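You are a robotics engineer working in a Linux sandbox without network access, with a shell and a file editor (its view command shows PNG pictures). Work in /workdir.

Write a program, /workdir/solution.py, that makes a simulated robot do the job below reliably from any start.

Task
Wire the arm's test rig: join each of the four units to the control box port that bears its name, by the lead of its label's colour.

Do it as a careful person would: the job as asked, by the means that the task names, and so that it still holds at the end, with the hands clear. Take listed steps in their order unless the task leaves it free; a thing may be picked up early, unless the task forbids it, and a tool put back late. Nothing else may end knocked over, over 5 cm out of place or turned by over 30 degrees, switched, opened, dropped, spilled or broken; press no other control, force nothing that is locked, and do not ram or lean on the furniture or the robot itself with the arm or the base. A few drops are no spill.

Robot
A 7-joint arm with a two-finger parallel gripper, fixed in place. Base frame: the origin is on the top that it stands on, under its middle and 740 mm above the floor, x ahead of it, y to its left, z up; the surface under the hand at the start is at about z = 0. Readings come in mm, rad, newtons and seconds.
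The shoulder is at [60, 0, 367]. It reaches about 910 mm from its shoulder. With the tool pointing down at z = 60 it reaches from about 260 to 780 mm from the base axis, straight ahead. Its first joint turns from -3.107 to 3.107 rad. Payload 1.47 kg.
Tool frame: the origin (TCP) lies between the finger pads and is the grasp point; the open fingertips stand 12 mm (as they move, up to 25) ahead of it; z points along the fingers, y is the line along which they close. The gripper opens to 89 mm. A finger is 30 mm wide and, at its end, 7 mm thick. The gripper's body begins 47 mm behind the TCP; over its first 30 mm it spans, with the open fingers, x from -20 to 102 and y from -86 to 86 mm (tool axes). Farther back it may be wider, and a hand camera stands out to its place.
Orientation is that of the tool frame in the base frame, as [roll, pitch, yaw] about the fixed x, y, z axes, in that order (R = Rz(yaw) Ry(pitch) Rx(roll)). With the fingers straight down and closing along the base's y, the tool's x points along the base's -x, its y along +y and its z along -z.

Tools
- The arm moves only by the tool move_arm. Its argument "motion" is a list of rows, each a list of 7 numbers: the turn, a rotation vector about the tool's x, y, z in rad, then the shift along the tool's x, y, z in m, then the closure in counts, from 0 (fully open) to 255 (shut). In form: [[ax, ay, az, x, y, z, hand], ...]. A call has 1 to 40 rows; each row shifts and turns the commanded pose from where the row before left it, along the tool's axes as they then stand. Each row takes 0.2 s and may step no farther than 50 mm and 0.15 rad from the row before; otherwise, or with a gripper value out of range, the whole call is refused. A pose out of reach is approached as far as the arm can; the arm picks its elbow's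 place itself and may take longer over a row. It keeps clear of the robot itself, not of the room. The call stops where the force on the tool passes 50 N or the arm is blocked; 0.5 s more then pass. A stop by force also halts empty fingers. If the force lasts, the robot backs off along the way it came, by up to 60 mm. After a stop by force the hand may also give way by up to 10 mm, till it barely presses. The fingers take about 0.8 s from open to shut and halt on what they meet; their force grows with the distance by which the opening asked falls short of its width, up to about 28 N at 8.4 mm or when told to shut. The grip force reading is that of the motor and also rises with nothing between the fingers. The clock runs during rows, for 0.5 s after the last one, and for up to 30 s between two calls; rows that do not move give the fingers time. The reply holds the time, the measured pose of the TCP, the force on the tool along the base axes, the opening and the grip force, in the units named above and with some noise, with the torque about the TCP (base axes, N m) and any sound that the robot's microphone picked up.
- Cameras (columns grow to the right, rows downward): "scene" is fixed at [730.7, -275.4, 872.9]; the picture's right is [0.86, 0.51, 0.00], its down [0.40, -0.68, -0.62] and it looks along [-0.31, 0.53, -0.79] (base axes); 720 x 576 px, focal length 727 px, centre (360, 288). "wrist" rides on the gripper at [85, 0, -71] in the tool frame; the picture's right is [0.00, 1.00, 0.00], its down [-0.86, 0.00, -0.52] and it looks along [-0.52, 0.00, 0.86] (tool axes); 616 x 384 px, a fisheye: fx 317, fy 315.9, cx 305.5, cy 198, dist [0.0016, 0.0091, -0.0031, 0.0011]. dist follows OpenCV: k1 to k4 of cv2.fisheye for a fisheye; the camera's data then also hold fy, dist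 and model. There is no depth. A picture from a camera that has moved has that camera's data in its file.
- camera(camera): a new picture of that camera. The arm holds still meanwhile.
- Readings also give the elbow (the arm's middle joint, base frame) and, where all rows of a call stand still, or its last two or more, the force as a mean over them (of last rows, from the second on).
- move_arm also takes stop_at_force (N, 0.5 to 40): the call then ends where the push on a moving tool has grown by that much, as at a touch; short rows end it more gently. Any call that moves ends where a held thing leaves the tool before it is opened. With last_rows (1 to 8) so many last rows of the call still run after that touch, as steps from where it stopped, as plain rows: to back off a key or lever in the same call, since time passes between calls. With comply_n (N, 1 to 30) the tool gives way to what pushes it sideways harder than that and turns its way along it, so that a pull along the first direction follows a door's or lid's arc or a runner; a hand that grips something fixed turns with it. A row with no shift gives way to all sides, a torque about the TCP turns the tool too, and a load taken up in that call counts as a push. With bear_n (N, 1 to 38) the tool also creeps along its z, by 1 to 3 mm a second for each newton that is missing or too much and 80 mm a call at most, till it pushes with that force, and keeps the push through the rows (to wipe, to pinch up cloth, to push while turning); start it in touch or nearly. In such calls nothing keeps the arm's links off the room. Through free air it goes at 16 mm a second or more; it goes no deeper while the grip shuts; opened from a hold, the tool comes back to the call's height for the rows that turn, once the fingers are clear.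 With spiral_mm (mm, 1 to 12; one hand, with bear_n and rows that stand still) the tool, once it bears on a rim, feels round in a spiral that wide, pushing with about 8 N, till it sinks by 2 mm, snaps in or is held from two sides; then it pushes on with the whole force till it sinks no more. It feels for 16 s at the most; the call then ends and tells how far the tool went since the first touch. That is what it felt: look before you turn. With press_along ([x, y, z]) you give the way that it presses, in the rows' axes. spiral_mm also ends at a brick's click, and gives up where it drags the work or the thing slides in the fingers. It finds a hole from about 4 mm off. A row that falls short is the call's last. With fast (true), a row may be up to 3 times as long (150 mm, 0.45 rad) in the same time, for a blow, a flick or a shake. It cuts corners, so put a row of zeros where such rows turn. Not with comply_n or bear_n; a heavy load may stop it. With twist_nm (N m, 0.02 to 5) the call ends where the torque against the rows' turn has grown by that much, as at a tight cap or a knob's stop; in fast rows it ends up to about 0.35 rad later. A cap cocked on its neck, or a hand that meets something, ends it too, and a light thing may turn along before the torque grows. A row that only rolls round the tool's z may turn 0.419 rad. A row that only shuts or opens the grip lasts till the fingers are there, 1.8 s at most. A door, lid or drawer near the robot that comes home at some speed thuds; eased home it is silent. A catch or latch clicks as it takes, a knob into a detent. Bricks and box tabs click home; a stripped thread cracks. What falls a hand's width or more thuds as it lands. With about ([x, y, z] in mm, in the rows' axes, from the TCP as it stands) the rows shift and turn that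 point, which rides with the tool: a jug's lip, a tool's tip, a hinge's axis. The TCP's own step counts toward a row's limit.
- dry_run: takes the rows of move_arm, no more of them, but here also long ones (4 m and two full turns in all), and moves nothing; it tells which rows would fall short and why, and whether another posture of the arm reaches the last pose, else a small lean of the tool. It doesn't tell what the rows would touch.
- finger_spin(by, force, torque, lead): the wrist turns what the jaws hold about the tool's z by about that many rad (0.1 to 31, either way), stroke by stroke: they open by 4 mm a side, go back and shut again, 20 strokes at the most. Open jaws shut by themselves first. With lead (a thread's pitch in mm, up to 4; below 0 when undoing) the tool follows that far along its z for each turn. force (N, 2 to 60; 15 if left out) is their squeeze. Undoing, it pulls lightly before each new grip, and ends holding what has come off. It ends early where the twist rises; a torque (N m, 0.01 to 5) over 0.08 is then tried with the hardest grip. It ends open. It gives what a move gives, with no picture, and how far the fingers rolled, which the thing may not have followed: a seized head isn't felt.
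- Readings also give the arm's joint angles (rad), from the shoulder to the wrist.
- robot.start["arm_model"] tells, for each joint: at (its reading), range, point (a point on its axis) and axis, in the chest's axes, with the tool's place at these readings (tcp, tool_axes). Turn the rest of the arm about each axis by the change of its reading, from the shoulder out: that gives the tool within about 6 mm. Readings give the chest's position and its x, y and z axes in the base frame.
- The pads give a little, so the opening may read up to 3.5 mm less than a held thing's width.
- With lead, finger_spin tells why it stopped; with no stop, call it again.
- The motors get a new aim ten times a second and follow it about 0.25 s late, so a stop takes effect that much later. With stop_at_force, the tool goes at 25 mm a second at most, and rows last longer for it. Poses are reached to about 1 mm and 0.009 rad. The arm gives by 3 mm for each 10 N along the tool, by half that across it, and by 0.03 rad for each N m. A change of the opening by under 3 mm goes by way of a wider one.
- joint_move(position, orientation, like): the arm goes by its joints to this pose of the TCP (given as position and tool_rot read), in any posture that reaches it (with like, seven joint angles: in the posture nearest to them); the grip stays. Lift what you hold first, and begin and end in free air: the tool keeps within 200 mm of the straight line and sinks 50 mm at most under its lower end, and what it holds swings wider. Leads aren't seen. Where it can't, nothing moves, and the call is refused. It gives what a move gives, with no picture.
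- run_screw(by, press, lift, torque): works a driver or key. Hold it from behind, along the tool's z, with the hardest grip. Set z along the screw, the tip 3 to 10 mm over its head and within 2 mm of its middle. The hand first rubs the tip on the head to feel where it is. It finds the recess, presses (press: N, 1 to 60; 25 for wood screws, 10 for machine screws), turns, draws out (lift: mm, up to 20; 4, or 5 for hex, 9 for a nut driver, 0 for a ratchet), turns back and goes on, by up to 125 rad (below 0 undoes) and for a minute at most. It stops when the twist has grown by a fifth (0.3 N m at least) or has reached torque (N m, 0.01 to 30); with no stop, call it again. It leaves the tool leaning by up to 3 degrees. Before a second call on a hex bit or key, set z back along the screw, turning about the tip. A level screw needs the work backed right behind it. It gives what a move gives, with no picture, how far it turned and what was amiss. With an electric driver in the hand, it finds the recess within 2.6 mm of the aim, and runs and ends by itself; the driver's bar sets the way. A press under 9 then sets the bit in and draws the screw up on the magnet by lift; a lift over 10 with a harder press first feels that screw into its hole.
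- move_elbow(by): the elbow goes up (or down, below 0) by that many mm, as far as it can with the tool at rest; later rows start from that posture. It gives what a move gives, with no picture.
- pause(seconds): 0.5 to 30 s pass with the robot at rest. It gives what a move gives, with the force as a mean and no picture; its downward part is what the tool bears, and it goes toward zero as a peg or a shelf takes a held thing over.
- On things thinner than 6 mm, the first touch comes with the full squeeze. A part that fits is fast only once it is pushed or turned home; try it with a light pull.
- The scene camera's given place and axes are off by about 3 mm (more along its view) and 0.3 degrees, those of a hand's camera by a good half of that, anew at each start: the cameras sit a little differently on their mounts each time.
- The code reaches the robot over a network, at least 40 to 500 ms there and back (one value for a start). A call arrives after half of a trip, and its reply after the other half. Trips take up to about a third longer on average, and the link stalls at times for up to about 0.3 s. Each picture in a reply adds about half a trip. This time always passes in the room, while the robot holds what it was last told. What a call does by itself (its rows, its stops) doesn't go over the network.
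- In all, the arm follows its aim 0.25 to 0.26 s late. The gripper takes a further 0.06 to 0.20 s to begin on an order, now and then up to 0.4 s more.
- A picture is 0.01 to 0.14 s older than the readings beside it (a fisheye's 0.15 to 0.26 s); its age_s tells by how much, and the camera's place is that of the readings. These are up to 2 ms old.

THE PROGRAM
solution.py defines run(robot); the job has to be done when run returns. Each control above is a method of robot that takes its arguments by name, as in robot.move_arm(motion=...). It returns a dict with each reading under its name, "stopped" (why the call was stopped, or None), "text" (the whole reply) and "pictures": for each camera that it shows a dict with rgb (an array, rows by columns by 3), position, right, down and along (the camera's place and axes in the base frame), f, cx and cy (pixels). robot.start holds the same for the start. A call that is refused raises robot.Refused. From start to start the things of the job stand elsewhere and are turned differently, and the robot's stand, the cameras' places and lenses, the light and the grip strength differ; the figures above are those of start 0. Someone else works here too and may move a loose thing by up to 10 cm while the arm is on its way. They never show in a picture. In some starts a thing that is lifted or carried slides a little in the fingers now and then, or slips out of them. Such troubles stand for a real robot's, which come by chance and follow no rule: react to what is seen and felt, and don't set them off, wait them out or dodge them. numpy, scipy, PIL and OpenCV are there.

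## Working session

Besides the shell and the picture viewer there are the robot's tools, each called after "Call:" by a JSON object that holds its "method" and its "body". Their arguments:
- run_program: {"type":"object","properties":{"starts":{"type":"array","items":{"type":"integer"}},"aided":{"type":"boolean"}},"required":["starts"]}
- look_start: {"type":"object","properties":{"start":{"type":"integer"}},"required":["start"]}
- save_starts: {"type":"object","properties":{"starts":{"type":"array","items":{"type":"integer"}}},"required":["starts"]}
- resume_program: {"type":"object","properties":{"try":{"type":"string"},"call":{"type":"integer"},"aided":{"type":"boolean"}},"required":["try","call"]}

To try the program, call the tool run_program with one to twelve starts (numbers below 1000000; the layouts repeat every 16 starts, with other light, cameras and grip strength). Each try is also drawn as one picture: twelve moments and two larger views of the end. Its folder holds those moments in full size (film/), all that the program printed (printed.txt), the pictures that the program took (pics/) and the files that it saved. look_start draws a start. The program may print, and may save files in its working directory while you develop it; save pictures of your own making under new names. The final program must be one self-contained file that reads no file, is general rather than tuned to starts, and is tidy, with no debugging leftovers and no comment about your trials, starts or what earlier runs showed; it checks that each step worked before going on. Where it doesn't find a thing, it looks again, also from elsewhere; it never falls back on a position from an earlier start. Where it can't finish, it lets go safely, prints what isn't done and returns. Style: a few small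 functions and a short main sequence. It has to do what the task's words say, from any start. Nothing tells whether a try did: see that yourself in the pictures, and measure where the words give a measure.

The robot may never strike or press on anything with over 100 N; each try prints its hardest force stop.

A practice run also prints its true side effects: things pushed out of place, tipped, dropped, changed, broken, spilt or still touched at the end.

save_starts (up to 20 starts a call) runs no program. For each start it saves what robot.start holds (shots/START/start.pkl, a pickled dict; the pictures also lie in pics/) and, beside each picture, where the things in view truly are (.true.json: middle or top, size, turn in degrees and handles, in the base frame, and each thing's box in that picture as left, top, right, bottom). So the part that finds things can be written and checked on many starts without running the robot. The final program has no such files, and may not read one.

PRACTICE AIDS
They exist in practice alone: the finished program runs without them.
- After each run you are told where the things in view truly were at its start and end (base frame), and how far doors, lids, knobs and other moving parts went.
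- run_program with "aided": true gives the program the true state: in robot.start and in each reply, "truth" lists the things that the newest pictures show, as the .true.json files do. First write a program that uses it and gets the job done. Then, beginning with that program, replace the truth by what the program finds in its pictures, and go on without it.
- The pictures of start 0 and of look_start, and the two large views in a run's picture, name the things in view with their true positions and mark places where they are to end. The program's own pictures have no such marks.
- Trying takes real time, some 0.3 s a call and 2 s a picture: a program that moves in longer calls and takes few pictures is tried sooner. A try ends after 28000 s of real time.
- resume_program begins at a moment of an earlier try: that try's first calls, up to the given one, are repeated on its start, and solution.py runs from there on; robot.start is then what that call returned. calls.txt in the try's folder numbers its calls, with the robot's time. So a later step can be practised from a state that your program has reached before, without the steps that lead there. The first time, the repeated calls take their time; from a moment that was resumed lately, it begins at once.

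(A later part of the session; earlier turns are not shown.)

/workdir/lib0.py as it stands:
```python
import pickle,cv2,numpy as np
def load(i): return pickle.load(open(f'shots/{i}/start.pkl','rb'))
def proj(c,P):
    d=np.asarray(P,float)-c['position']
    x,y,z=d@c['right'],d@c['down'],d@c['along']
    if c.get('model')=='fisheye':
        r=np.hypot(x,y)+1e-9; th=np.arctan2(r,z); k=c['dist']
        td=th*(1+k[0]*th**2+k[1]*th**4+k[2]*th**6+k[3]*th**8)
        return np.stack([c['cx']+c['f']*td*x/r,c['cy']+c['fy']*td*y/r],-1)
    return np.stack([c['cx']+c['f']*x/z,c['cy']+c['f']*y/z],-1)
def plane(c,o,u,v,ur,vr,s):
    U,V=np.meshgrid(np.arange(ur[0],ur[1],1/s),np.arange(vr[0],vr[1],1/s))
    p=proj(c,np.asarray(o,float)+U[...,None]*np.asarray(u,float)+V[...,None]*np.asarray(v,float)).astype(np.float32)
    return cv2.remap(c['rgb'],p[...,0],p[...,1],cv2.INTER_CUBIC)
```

View /workdir/v/top.png

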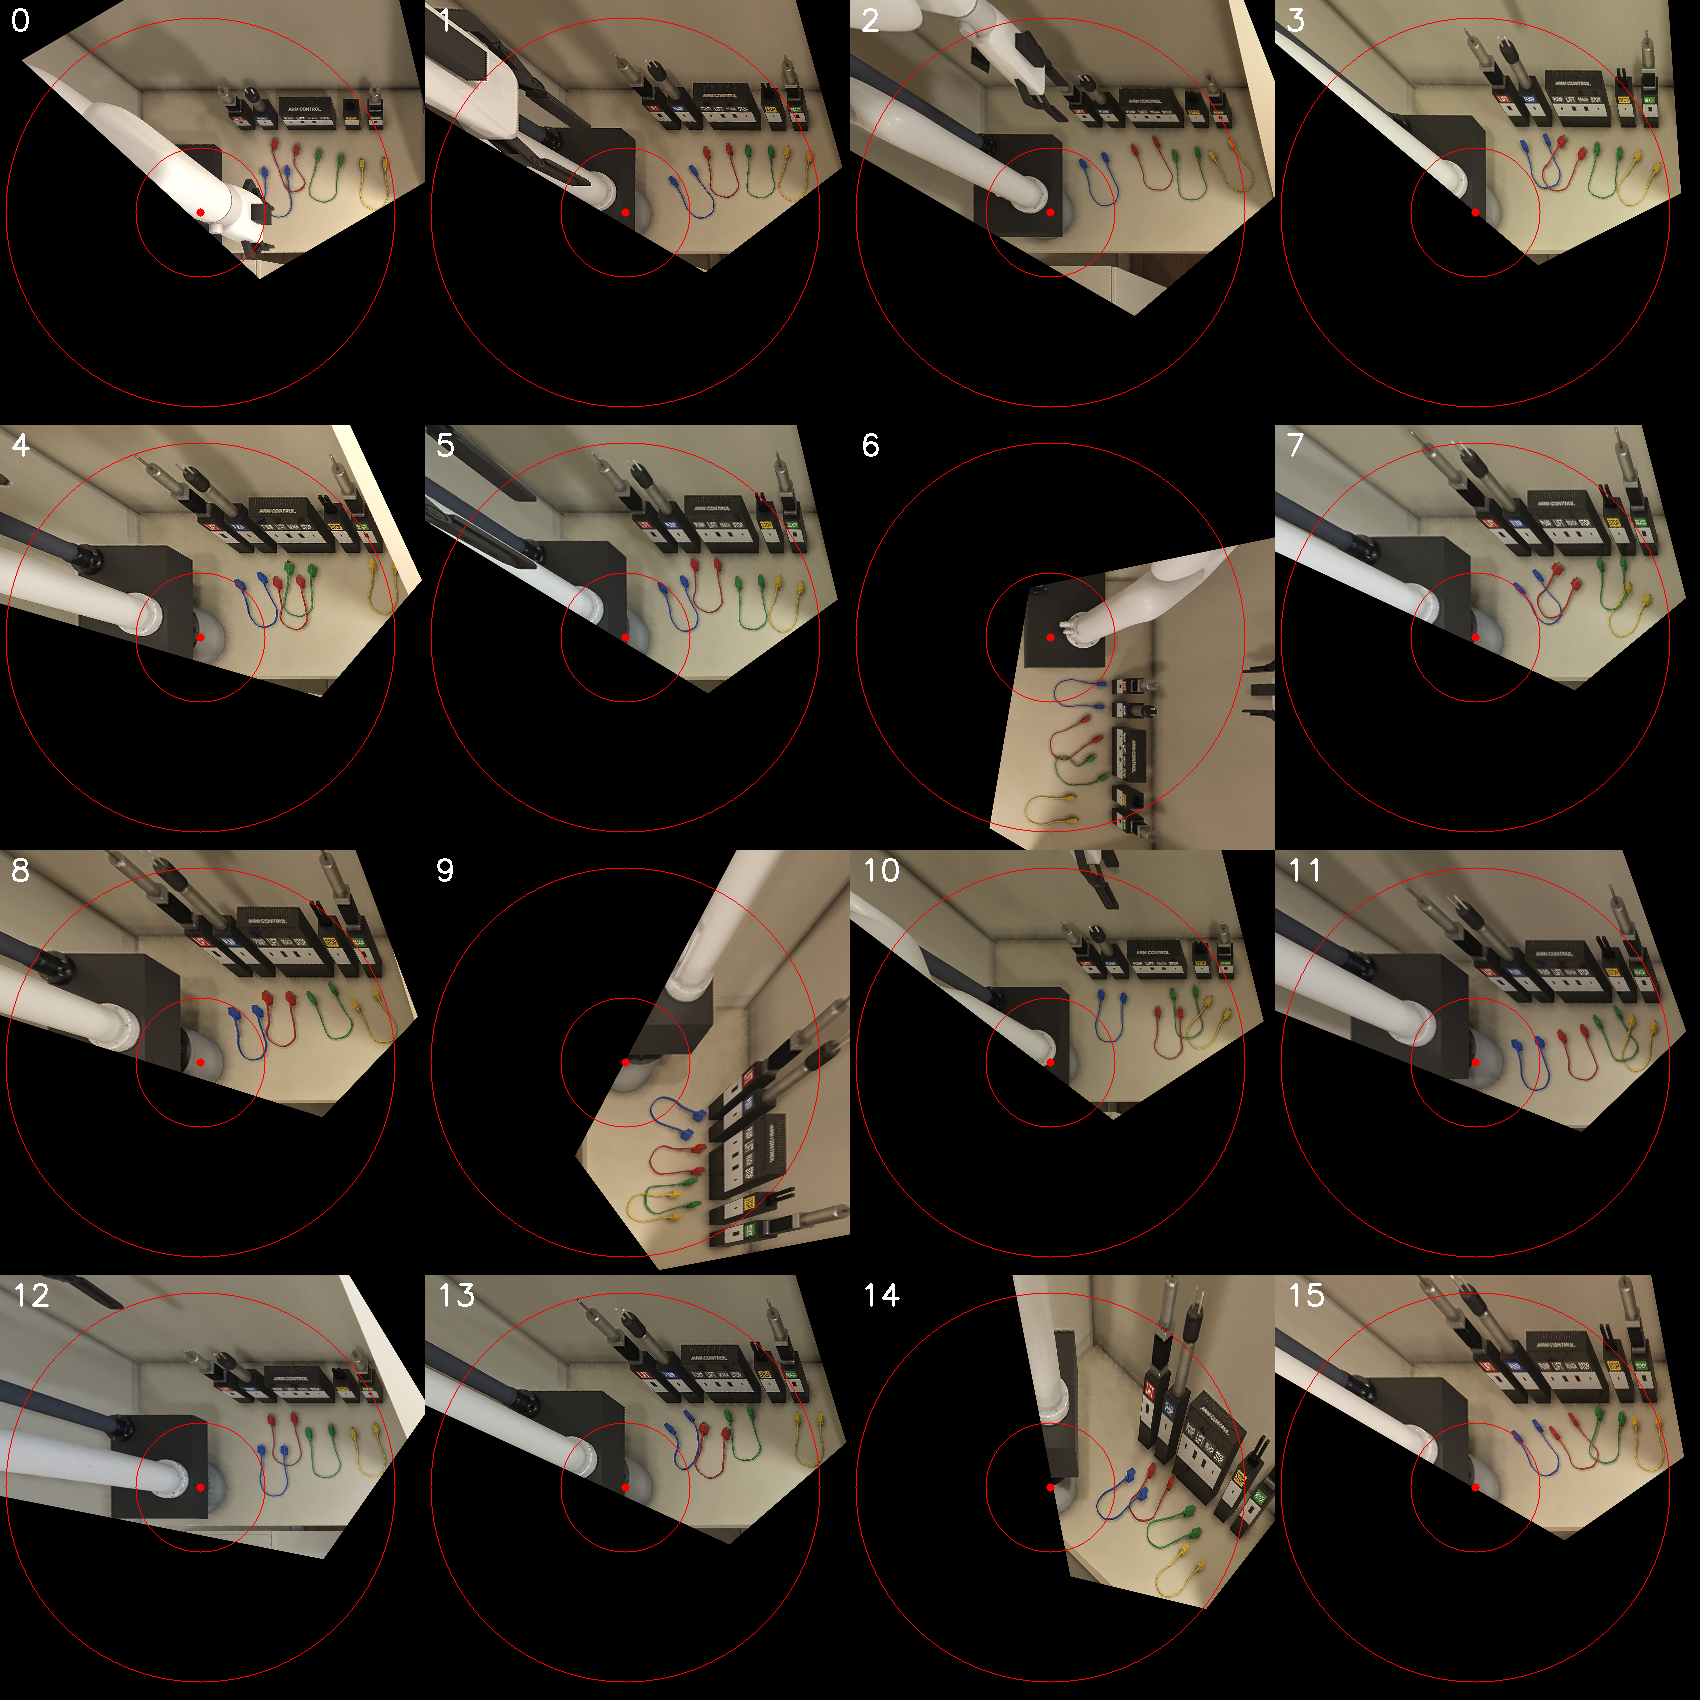

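```bash
cd /workdir; cat > base.py <<'E'
import numpy as np, cv2, pickle, time
from scipy.spatial.transform import Rotation as Rot
class Arm:
    def __init__(s,robot):
        s.robot=robot; s.hand=0; s.take(robot.start); s.n=0
    def take(s,r):
        s.r=r; s.p=np.array(r['position'],float); s.R=Rot.from_euler('xyz',r['tool_rot']).as_matrix(); return r
    def rows(s,p,R,step=45,hand=None):
        if hand is not None: s.hand=hand
        rv=Rot.from_matrix(s.R.T@R).as_rotvec(); d=np.asarray(p,float)-s.p
        n=int(max(1,np.ceil(np.linalg.norm(d)/step),np.ceil(np.linalg.norm(rv)/0.14)))
        out=[]
        for i in range(n):
            Ri=s.R@Rot.from_rotvec(rv*i/n).as_matrix()
            out.append([*map(float,rv/n),*map(float,Ri.T@d/n/1000),int(s.hand)])
        return out
    def move(s,p,R,step=45,hand=None,**k):
        r=s.take(s.robot.move_arm(motion=s.rows(p,R,step,hand),**k))
        print('move',np.round(p,1),'->',s.p,'rot err',np.round(np.degrees(Rot.from_matrix(R@s.R.T).as_rotvec()),2),r['stopped'],r['force'],r['grip_width'],'t',r['time'],list(r.get('pictures',{})))
        return r
    def grip(s,h):
        s.hand=h; r=s.take(s.robot.move_arm(motion=[[0,0,0,0,0,0,h]])); print('grip',h,r['grip_width'],r['gripper_force'],r['time']); return r
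    def pic(s,name,cam='wrist'):
        r=s.take(s.robot.camera(camera=cam)); c=r['pictures'][cam]
        pickle.dump(dict(c,p=s.p,R=s.R,w=r['grip_width']),open(name+'.pkl','wb')); return c
def frame(head,tilt):
    f=np.array([np.cos(head),np.sin(head),0]); z=np.array([0,0,-1.])
    zt=z*np.cos(tilt)+f*np.sin(tilt); xt=-f*np.cos(tilt)+z*np.sin(tilt)
    return np.column_stack([xt,np.cross(zt,xt),zt])
E
cat base.py > solution.py; cat >> solution.py <<'E'
def run(robot):
    a=Arm(robot); H=np.pi/2
    r=a.move([440,150,250],frame(H,0)); print(r['text']); print(r.keys())
    a.pic('over0'); a.pic('s_over0','scene')
    for h in (100,150,180,200,230,255):
        a.grip(h); a.pic(f'g{h}')
    a.grip(0)
    print(robot.dry_run(motion=[[0,0,0,0,0.4,0.1,0]]))
    for i,x in enumerate((200,290,380,440,500,600,690)):
        a.move([x,270,90],frame(H,0.3)); a.pic(f'f{i}'); print(a.r['joint angles'],a.r['elbow'])
    a.pic('s_f','scene')
    a.move([565,213,60],frame(H,0)); a.pic('plug_g')
    a.move([650,196,60],frame(H,0),hand=170); a.pic('plug_y');a.pic('s_y','scene')
    a.move([600,-50,150],frame(np.radians(30),0),hand=200); a.pic('s_side','scene')
E
```

```text
(no output)
```

Call:
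{"method": "run_program", "body": {"starts": [0]}}

```text
start 0: the program crashed; ended at 4 s after 2 calls; force stops 0; side effects: none; picture: runs/002_start0/film.png
truly, at the start (base frame, mm): red lead middle [361.0, 157.0, 4.0]; red plug middle [303.0, 277.0, 8.0], turned -15.0 degrees; red plug middle [390.0, 253.0, 8.0], turned -15.0 degrees; blue lead middle [315.0, 56.0, 4.0]; blue plug middle [264.0, 164.0, 8.0], turned 2.0 degrees; blue plug middle [354.0, 169.0, 8.0], turned 4.0 degrees; yellow lead middle [697.0, 84.0, 3.0]; yellow plug middle [740.0, 198.0, 8.0], turned 1.0 degrees; yellow plug middle [650.0, 196.0, 8.0], turned 1.0 degrees; green lead middle [496.0, 114.0, 3.0]; green plug middle [565.0, 213.0, 8.0], turned -13.0 degrees; green plug middle [478.0, 233.0, 8.0], turned -13.0 degrees
truly, at the end (base frame, mm): red lead middle [361.0, 157.0, 4.0]; red plug middle [303.0, 277.0, 8.0], turned -15.0 degrees; red plug middle [390.0, 253.0, 8.0], turned -15.0 degrees; blue lead middle [315.0, 56.0, 4.0]; blue plug middle [264.0, 164.0, 8.0], turned 2.0 degrees; blue plug middle [354.0, 169.0, 8.0], turned 4.0 degrees; yellow lead middle [697.0, 84.0, 3.0]; yellow plug middle [740.0, 198.0, 8.0], turned 1.0 degrees; yellow plug middle [650.0, 196.0, 8.0], turned 1.0 degrees; green lead middle [496.0, 114.0, 3.0]; green plug middle [565.0, 213.0, 8.0], turned -13.0 degrees; green plug middle [478.0, 233.0, 8.0], turned -13.0 degrees
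move [440 150 250] -> [441.7 150.2 250.2] rot err [0.17 0.09 0.01] None [0.5, -0.3, 0.8] 88.9 t 3.9 []
time: 3.9
position: [441.7, 150.2, 250.2]
tool_rot: [-3.14, -0.003, -1.571]
force: [0.5, -0.3, 0.8]
torque: [-0.03, 0.0, 0.0]
grip_width: 88.9
gripper_force: 0.1
joint angles: [-0.499, -0.143, 0.864, 2.379, 0.14, 0.86, 1.84]
elbow: [74.6, 40.2, 662.0]
joints allow a turn about the tool's z of: [1.92, -4.887]
chest position: [0.1, 0.1, 366.9]
chest axes: [[1.0, 0.0, 0.0], [0.0, 1.0, 0.0], [0.0, 0.0, 1.0]]
dict_keys(['stopped', 'text', 'time', 'position', 'tool_rot', 'force', 'torque', 'grip_width', 'gripper_force', 'joint angles', 'elbow', "joints allow a turn about the tool's z of", 'chest position', 'chest axes', 'pictures'])
Traceback (most recent call last):
  File "solution.py", line 33, in run
    a.pic('over0'); a.pic('s_over0','scene')
    ~~~~~^^^^^^^^^
  File "solution.py", line 24, in pic
    r=s.take(s.robot.camera(camera=cam)); c=r['pictures'][cam]
  File "solution.py", line 7, in take
    s.r=r; s.p=np.array(r['position'],float); s.R=Rot.from_euler('xyz',r['tool_rot']).as_matrix(); return r
                        ~^^^^^^^^^^^^
KeyError: 'position'
```

```bash
cd /workdir; sed -i "s/r=s.take(s.robot.camera(camera=cam)); c=r\['pictures'\]\[cam\]/r=s.robot.camera(camera=cam); c=r['pictures'][cam]; r=s.r/" base.py solution.py; ls -R runs | head -30
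```

```text
runs:
002_start0

runs/002_start0:
calls.txt
film
film.png
pics
printed.txt
solution.py

runs/002_start0/film:
00_0s.png
01_0s.png
02_0s.png
03_0s.png
04_0s.png
05_0s.png
06_4s.png
07_4s.png
08_4s.png
09_4s.png
10_4s.png
11_4s.png

runs/002_start0/pics:
000_scene.json
000_scene.png
000_wrist.json
000_wrist.png
```

Call:
{"method": "run_program", "body": {"starts": [0]}}

```text
start 0: the program ran to its end; ended at 40 s after 39 calls; force stops 0; side effects: none; picture: runs/003_start0/film.png
truly, at the start (base frame, mm): red lead middle [361.0, 157.0, 4.0]; red plug middle [303.0, 277.0, 8.0], turned -15.0 degrees; red plug middle [390.0, 253.0, 8.0], turned -15.0 degrees; blue lead middle [315.0, 56.0, 4.0]; blue plug middle [264.0, 164.0, 8.0], turned 2.0 degrees; blue plug middle [354.0, 169.0, 8.0], turned 4.0 degrees; yellow lead middle [697.0, 84.0, 3.0]; yellow plug middle [740.0, 198.0, 8.0], turned 1.0 degrees; yellow plug middle [650.0, 196.0, 8.0], turned 1.0 degrees; green lead middle [496.0, 114.0, 3.0]; green plug middle [565.0, 213.0, 8.0], turned -13.0 degrees; green plug middle [478.0, 233.0, 8.0], turned -13.0 degrees
truly, at the end (base frame, mm): red lead middle [361.0, 157.0, 4.0]; red plug middle [303.0, 277.0, 8.0], turned -15.0 degrees; red plug middle [390.0, 253.0, 8.0], turned -15.0 degrees; blue lead middle [315.0, 56.0, 4.0]; blue plug middle [264.0, 164.0, 8.0], turned 2.0 degrees; blue plug middle [354.0, 169.0, 8.0], turned 4.0 degrees; yellow lead middle [697.0, 84.0, 3.0]; yellow plug middle [740.0, 198.0, 8.0], turned 1.0 degrees; yellow plug middle [650.0, 196.0, 8.0], turned 1.0 degrees; green lead middle [496.0, 114.0, 3.0]; green plug middle [565.0, 213.0, 8.0], turned -13.0 degrees; green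 plug middle [478.0, 233.0, 8.0], turned -13.0 degrees
.0], [0.0, 1.0, 0.0], [0.0, 0.0, 1.0]]
dict_keys(['stopped', 'text', 'time', 'position', 'tool_rot', 'force', 'torque', 'grip_width', 'gripper_force', 'joint angles', 'elbow', "joints allow a turn about the tool's z of", 'chest position', 'chest axes', 'pictures'])
grip 100 54.2 0.0 6.9
grip 150 36.5 0.1 8.8
grip 180 25.8 0.0 10.4
grip 200 18.7 0.0 12.1
grip 230 7.9 0.1 14.0
grip 255 0.0 22.7 16.1
grip 0 88.7 0.2 18.3
{'stopped': None, 'text': 'would fall short: row 1 (row 1: joint 4, 7 at its end (1 is at the shoulder); short by 120.0 mm and 0.0 rad; no clear posture reaches the last pose from here; it does with the tool turned by [-0.262, 0.0, 0.0] rad about the base axes)', 'would fall short': 'row 1 (row 1: joint 4, 7 at its end (1 is at the shoulder); short by 120.0 mm and 0.0 rad; no clear posture reaches the last pose from here; it does with the tool turned by [-0.262, 0.0, 0.0] rad about the base axes)', 'pictures': {}}
move [200 270  90] -> [200.5 269.8  92.7] rot err [ 0.   -0.02 -0.11] None [0.2, -0.7, 0.0] 88.7 t 21.3 []
[0.443, 0.194, 0.784, 2.709, 2.028, -0.031, 0.735] [128.8, 74.7, 649.7]
move [290 270  90] -> [291.  267.7  87.5] rot err [ 0.06 -0.2  -0.16] None [-0.1, 0.2, 0.8] 88.7 t 23.1 []
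[0.206, 0.267, 0.721, 2.7, 1.162, 0.016, 1.297] [166.7, 56.7, 640.8]
move [380 270  90] -> [380.  270.4  90. ] rot err [-0.   -0.2   0.35] None [-0.4, 0.1, -0.2] 88.7 t 24.7 []
[0.333, 0.332, 0.365, 2.52, 0.77, 0.171, 1.494] [187.1, 64.2, 624.9]
move [440 270  90] -> [439.8 271.   91.1] rot err [-0.34  0.36 -0.1 ] None [-0.7, -0.8, 0.4] 88.7 t 26.3 []
[0.349, 0.415, 0.246, 2.356, 0.641, 0.26, 1.525] [213.9, 68.7, 614.8]
move [500 270  90] -> [498.8 270.1  88.6] rot err [-0.   -0.09 -0.02] None [0.4, 0.1, 0.1] 88.7 t 28.0 []
[0.358, 0.522, 0.154, 2.159, 0.539, 0.374, 1.56] [237.2, 74.4, 595.5]
move [600 270  90] -> [599.6 269.   90.6] rot err [-0.   -0.09 -0.02] None [1.2, -0.3, -0.4] 88.7 t 29.8 []
[0.344, 0.728, 0.065, 1.765, 0.438, 0.581, 1.6] [281.1, 81.9, 550.2]
move [690 270  90] -> [688.6 270.6  92. ] rot err [-0.   -0.09 -0.02] None [-0.4, 0.2, -0.4] 88.7 t 31.6 []
[0.321, 0.983, 0.019, 1.285, 0.374, 0.812, 1.651] [317.3, 87.4, 487.1]
move [565 213  60] -> [566.7 213.8  61. ] rot err [0.23 0.32 0.18] None [0.3, 0.5, 0.4] 88.7 t 34.4 []
move [650 196  60] -> [649.5 194.9  57.9] rot err [ 0.11 -0.03  0.13] None [0.4, 0.1, 0.3] 29.1 t 36.6 []
move [600 -50 150] -> [599.1 -50.7 147.8] rot err [-0.24  0.12 -0.11] None [-0.4, 0.3, 1.2] 19.1 t 39.9 []
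```

```bash
cd /workdir; ls runs/003_start0 runs/003_start0/pics | head -60 | tr '\n' ' '; head -8 runs/003_start0/calls.txt; cat > mont.py <<'E'
import sys,pickle,cv2,numpy as np
def mont(ims,cols,out,s=1):
    ims=[cv2.resize(i,None,fx=s,fy=s,interpolation=cv2.INTER_CUBIC) if s!=1 else i for i in ims]
    h=max(i.shape[0] for i in ims); w=max(i.shape[1] for i in ims)
    rows=-(-len(ims)//cols); M=np.zeros((rows*h,cols*w,3),np.uint8)
    for k,i in enumerate(ims):
        if i.ndim==2: i=np.dstack([i]*3)
        M[k//cols*h:k//cols*h+i.shape[0],k%cols*w:k%cols*w+i.shape[1]]=i
    cv2.imwrite(out,M[:,:,::-1])
def L(p): return pickle.load(open(p,'rb'))
if __name__=='__main__':
    d,cols,s=sys.argv[1],int(sys.argv[2]),float(sys.argv[3])
    mont([L(f'{d}/{n}.pkl')['rgb'] for n in sys.argv[4:]],cols,'v/a.png',s)
E
python3 mont.py runs/003_start0 3 1 over0 g200 f0 f1 f3 f5 f6 plug_g plug_y; cp v/a.png v/b.png;  python3 mont.py runs/003_start0 2 1 s_over0 s_f s_y s_side
```

```text
runs/003_start0: calls.txt f0.pkl f1.pkl f2.pkl f3.pkl f4.pkl f5.pkl f6.pkl film film.png g100.pkl g150.pkl g180.pkl g200.pkl g230.pkl g255.pkl over0.pkl pics plug_g.pkl plug_y.pkl printed.txt s_f.pkl s_over0.pkl s_side.pkl s_y.pkl solution.py  runs/003_start0/pics: 000_scene.json 000_scene.png 000_wrist.json 000_wrist.png 002_wrist.json 002_wrist.png 003_scene.json 003_scene.png 005_wrist.json 005_wrist.png 007_wrist.json 007_wrist.png 010_wrist.json 010_wrist.png 012_wrist.json 012_wrist.png 014_wrist.json 014_wrist.png 017_wrist.json 017_wrist.png 022_wrist.json 022_wrist.png 024_wrist.json 024_wrist.png 026_wrist.json 026_wrist.png 028_wrist.json 028_wrist.png 031_wrist.json 031_wrist.png 033_wrist.json 1 3.9 s move_arm
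2 4.2 s camera
3 4.6 s camera
4 6.9 s move_arm
5 7.3 s camera
6 8.8 s move_arm
7 9.1 s camera
8 10.4 s move_arm
```

View /workdir/v/b.png

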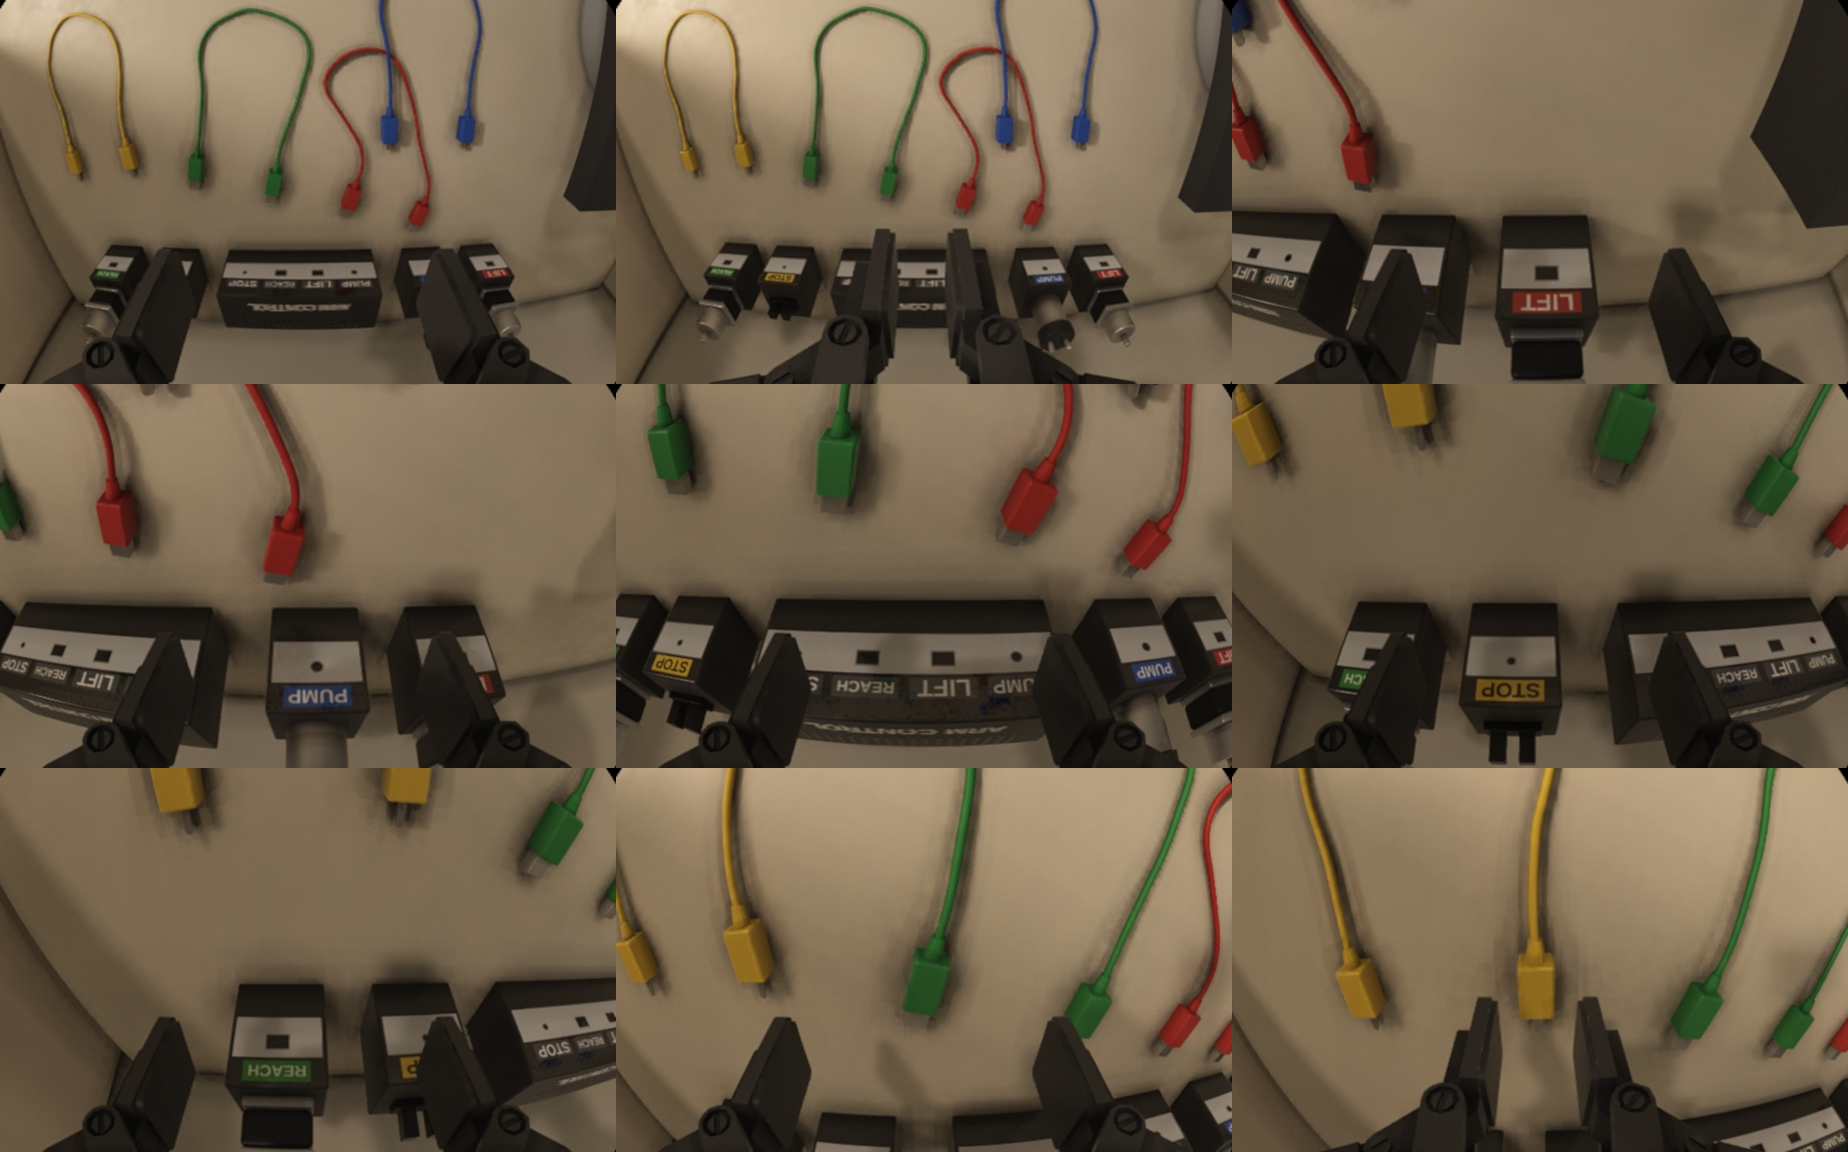

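View /workdir/v/a.png

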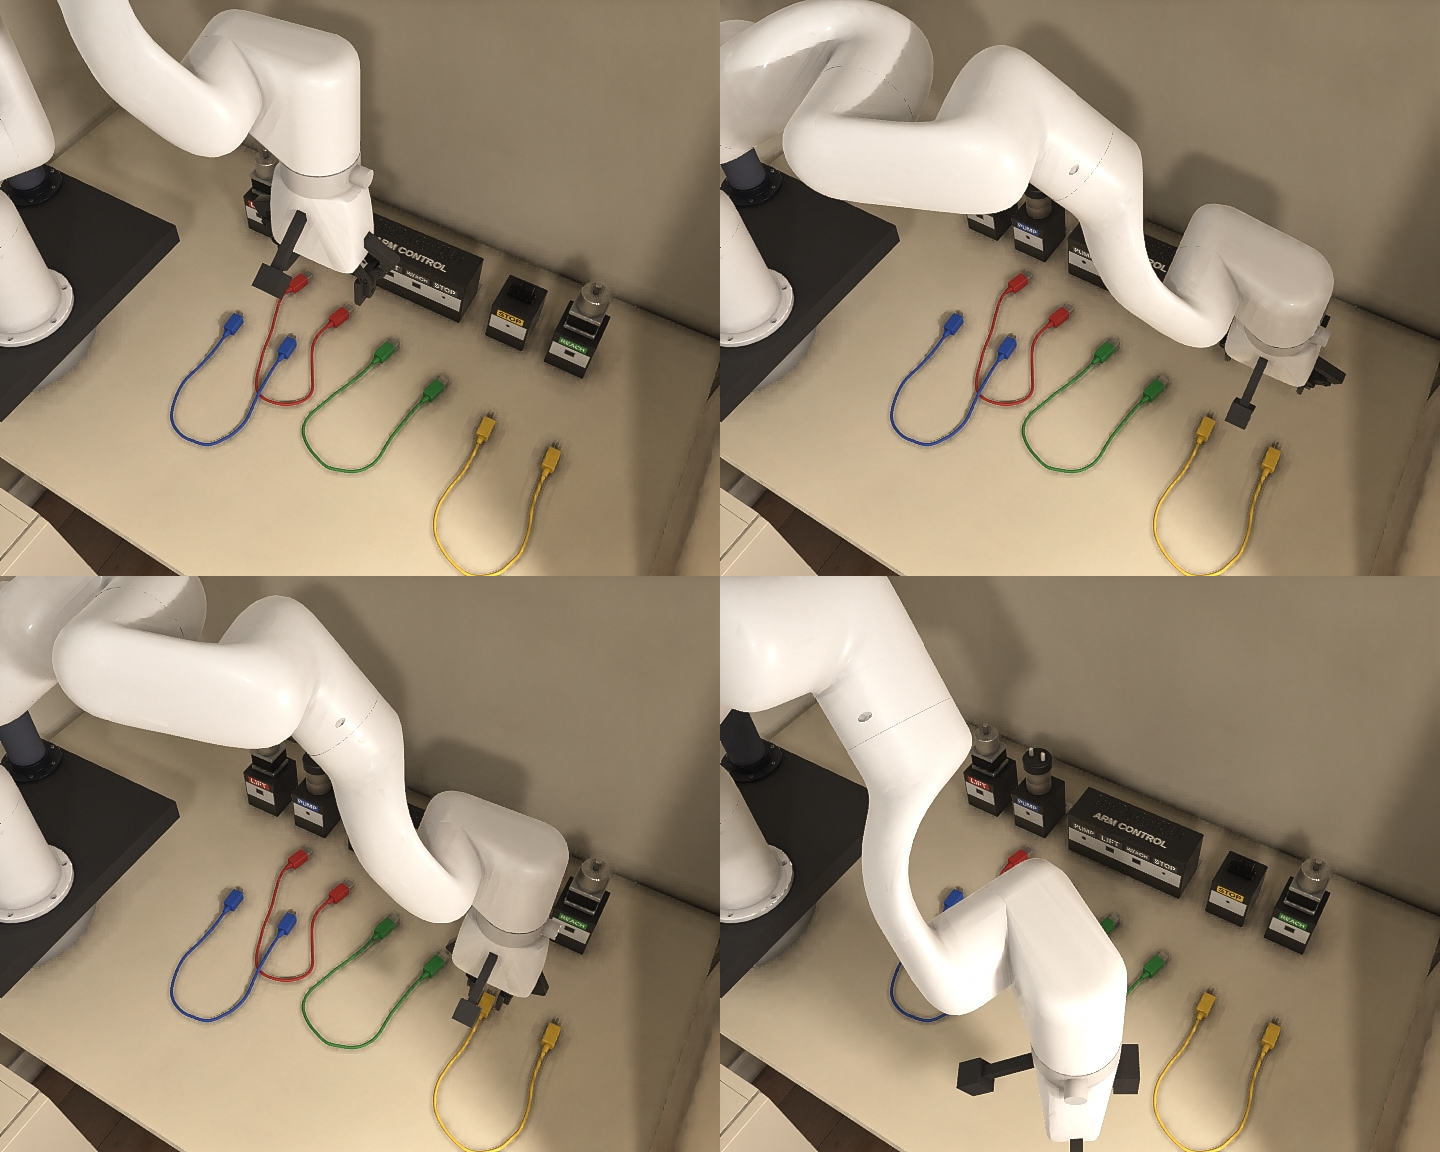

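```bash
cd /workdir; cat >> lib0.py <<'E'
def ray(c,uv):
    uv=np.asarray(uv,float); x=(uv[...,0]-c['cx'])/c['f']; y=(uv[...,1]-c['cy'])/c.get('fy',c['f'])
    if c.get('model')=='fisheye':
        td=np.hypot(x,y)+1e-12; th=td.copy(); k=c['dist']
        for _ in range(6): th=td/(1+k[0]*th**2+k[1]*th**4+k[2]*th**6+k[3]*th**8)
        x,y,z=np.sin(th)*x/td,np.sin(th)*y/td,np.cos(th)
    else: z=np.ones_like(x)
    d=x[...,None]*c['right']+y[...,None]*c['down']+z[...,None]*c['along']
    return d/np.linalg.norm(d,axis=-1,keepdims=True)
def tri(obs):
    A=np.zeros((3,3));b=np.zeros(3)
    for c,uv in obs:
        d=ray(c,uv);M=np.eye(3)-np.outer(d,d);A+=M;b+=M@c['position']
    P=np.linalg.solve(A,b); return P,[np.round(proj(c,P)-uv,1) for c,uv in obs]
def onplane(c,uv,o,n):
    d=ray(c,uv); return c['position']+d*(((np.asarray(o)-c['position'])@n)/(d@n))[...,None]
E
python3 -c "
from lib0 import *; from mont import *
f=[L(f'runs/003_start0/f{i}.pkl') for i in range(7)]
print(tri([(f[3],(400,273)),(f[1],(19,260)),]))
print(tri([(f[3],(327,274)),(f[1],(102,271)),(f[5],(543,262))]))
print(tri([(f[3],(251,273)),(f[1],(58,266)),(f[5],(494,268))]))
print(tri([(f[5],(279,277)),(f[3],(64,258))]))
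for c in f: print(c['R'].T@(c['position']-c['p']))
ims=[plane(c,[0,341,0],[1,0,0],[0,0,-1],(150,760),(-150,10),2.5) for c in (f[0],f[1],f[3],f[5],f[6])]
ims=[i[100:] for i in ims]
for im in ims:
    for z in range(0,110,10): cv2.line(im,(0,int((110-z)*2.5)),(12,int((110-z)*2.5)),(255,255,0),1)
    for x in range(150,760,50): cv2.putText(im,'|'+str(x),(int((x-150)*2.5)-2,295),0,0.4,(255,255,0))
mont(ims,1,'v/a.png')
c=load(14)['pictures']['scene']; d=load(14)
im=plane(c,d['position'],[1,0,0],[0,0,-1],(-130,100),(-150,40),4)
for x in range(-120,100,20): cv2.putText(im,'|'+str(-x),(int((x+130)*4)-2,750),0,0.4,(255,255,0)); cv2.line(im,(int((x+130)*4),0),(int((x+130)*4),760),(0,255,255))
for z in range(-140,40,20): cv2.putText(im,str(z),(0,int((z+150)*4)),0,0.4,(255,255,0)); cv2.line(im,(0,int((z+150)*4)),(920,int((z+150)*4)),(0,255,255))
mont([im],1,'v/b.png')
"
```

```text
(array([410.71238801, 251.9050934 ,  87.03416259]), [array([-0.1, -2.4]), array([-0.1,  1.8])])
(array([427.9590909 , 331.58065413,  46.28686383]), [array([-0.5,  0.3]), array([ 0.3, -0.3]), array([ 0.3, -0. ])])
(array([472.81028295, 333.13749607,  45.82061968]), [array([-1.1,  0.7]), array([ 0.6, -0.5]), array([ 0.5, -0. ])])
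(array([614.47010487, 331.91181447,  46.31244365]), [array([-0. , -0.1]), array([-0. ,  0.1])])
[ 86.00946748   0.7134167  -70.15042794]
[ 86.33098742   0.13644648 -69.93283916]
[ 86.04711338  -0.08915947 -70.37248276]
[ 86.3631698    0.53194079 -69.86701611]
[ 86.01745697   0.59125085 -70.46635736]
[ 86.67937328   0.89095423 -70.35660912]
[ 86.58380072   0.69092777 -70.3273636 ]
```

View /workdir/v/a.png

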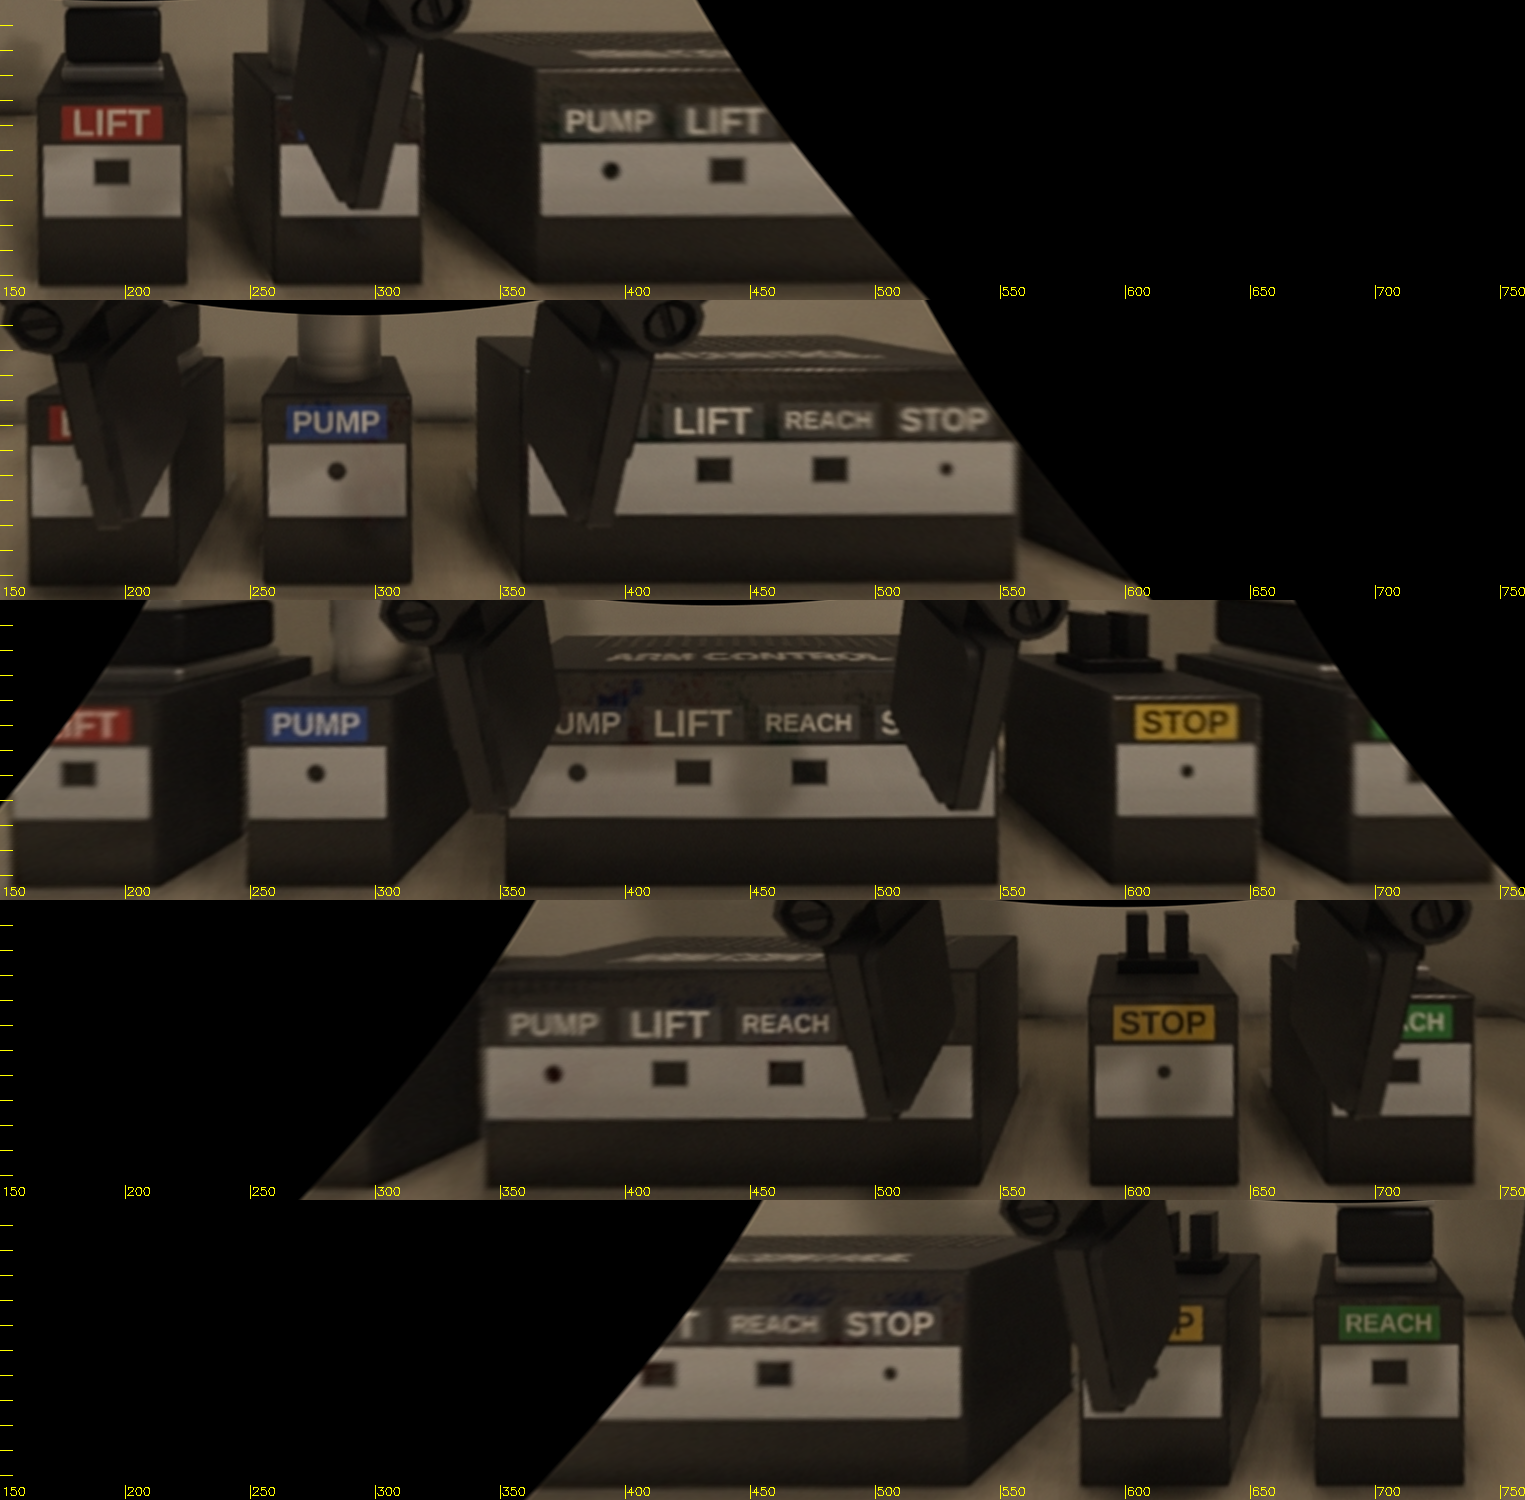

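View /workdir/v/b.png

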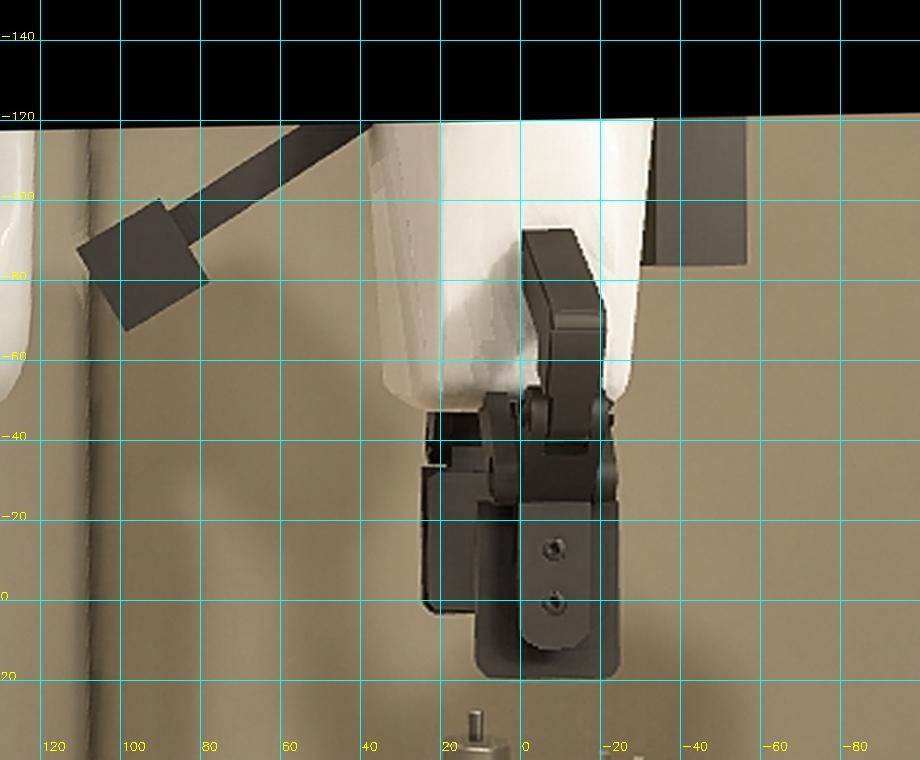

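```bash
cd /workdir; python3 -c "
from lib0 import *; from mont import *
g=lambda n:L(f'runs/003_start0/{n}.pkl')
ims=[]
for n,P,yaw in (('plug_g',(565,213),-13),('plug_y',(650,196),1),('f3',(478,233),-13),('f1',(303,277),-15),('over0',(354,169),4)):
  for z in (15,7.5):
    h=np.radians(90+yaw);f=np.array([np.cos(h),np.sin(h),0]);l=np.array([f[1],-f[0],0])
    im=plane(g(n),[*P,z],f,l,(-40,40),(-16,16),8)
    im=np.clip(im*1.6,0,255).astype(np.uint8)
    for x in range(-35,40,5): cv2.putText(im,'|'+str(x),(int((x+40)*8)-2,250),0,0.35,(255,255,0)); cv2.line(im,(int((x+40)*8),0),(int((x+40)*8),30),(0,255,255))
    for y in range(-15,16,5): cv2.line(im,(0,(y+16)*8),(20,(y+16)*8),(0,255,255))
    ims.append(im)
mont(ims,2,'v/a.png')
ims=[]
for i in (3,7,9,14):
    c=load(i)['pictures']['scene']
    import json
    for t in json.load(open(f'shots/{i}/pics/000_scene.true.json'))['things']:
        if 'plug' in t['name']:
            u,v=proj(c,t['centre']).astype(int); ims.append(cv2.resize(c['rgb'][v-20:v+20,u-28:u+28],None,fx=3.5,fy=3.5,interpolation=cv2.INTER_CUBIC))
mont(ims,8,'v/b.png')
"
```

```text
(no output)
```

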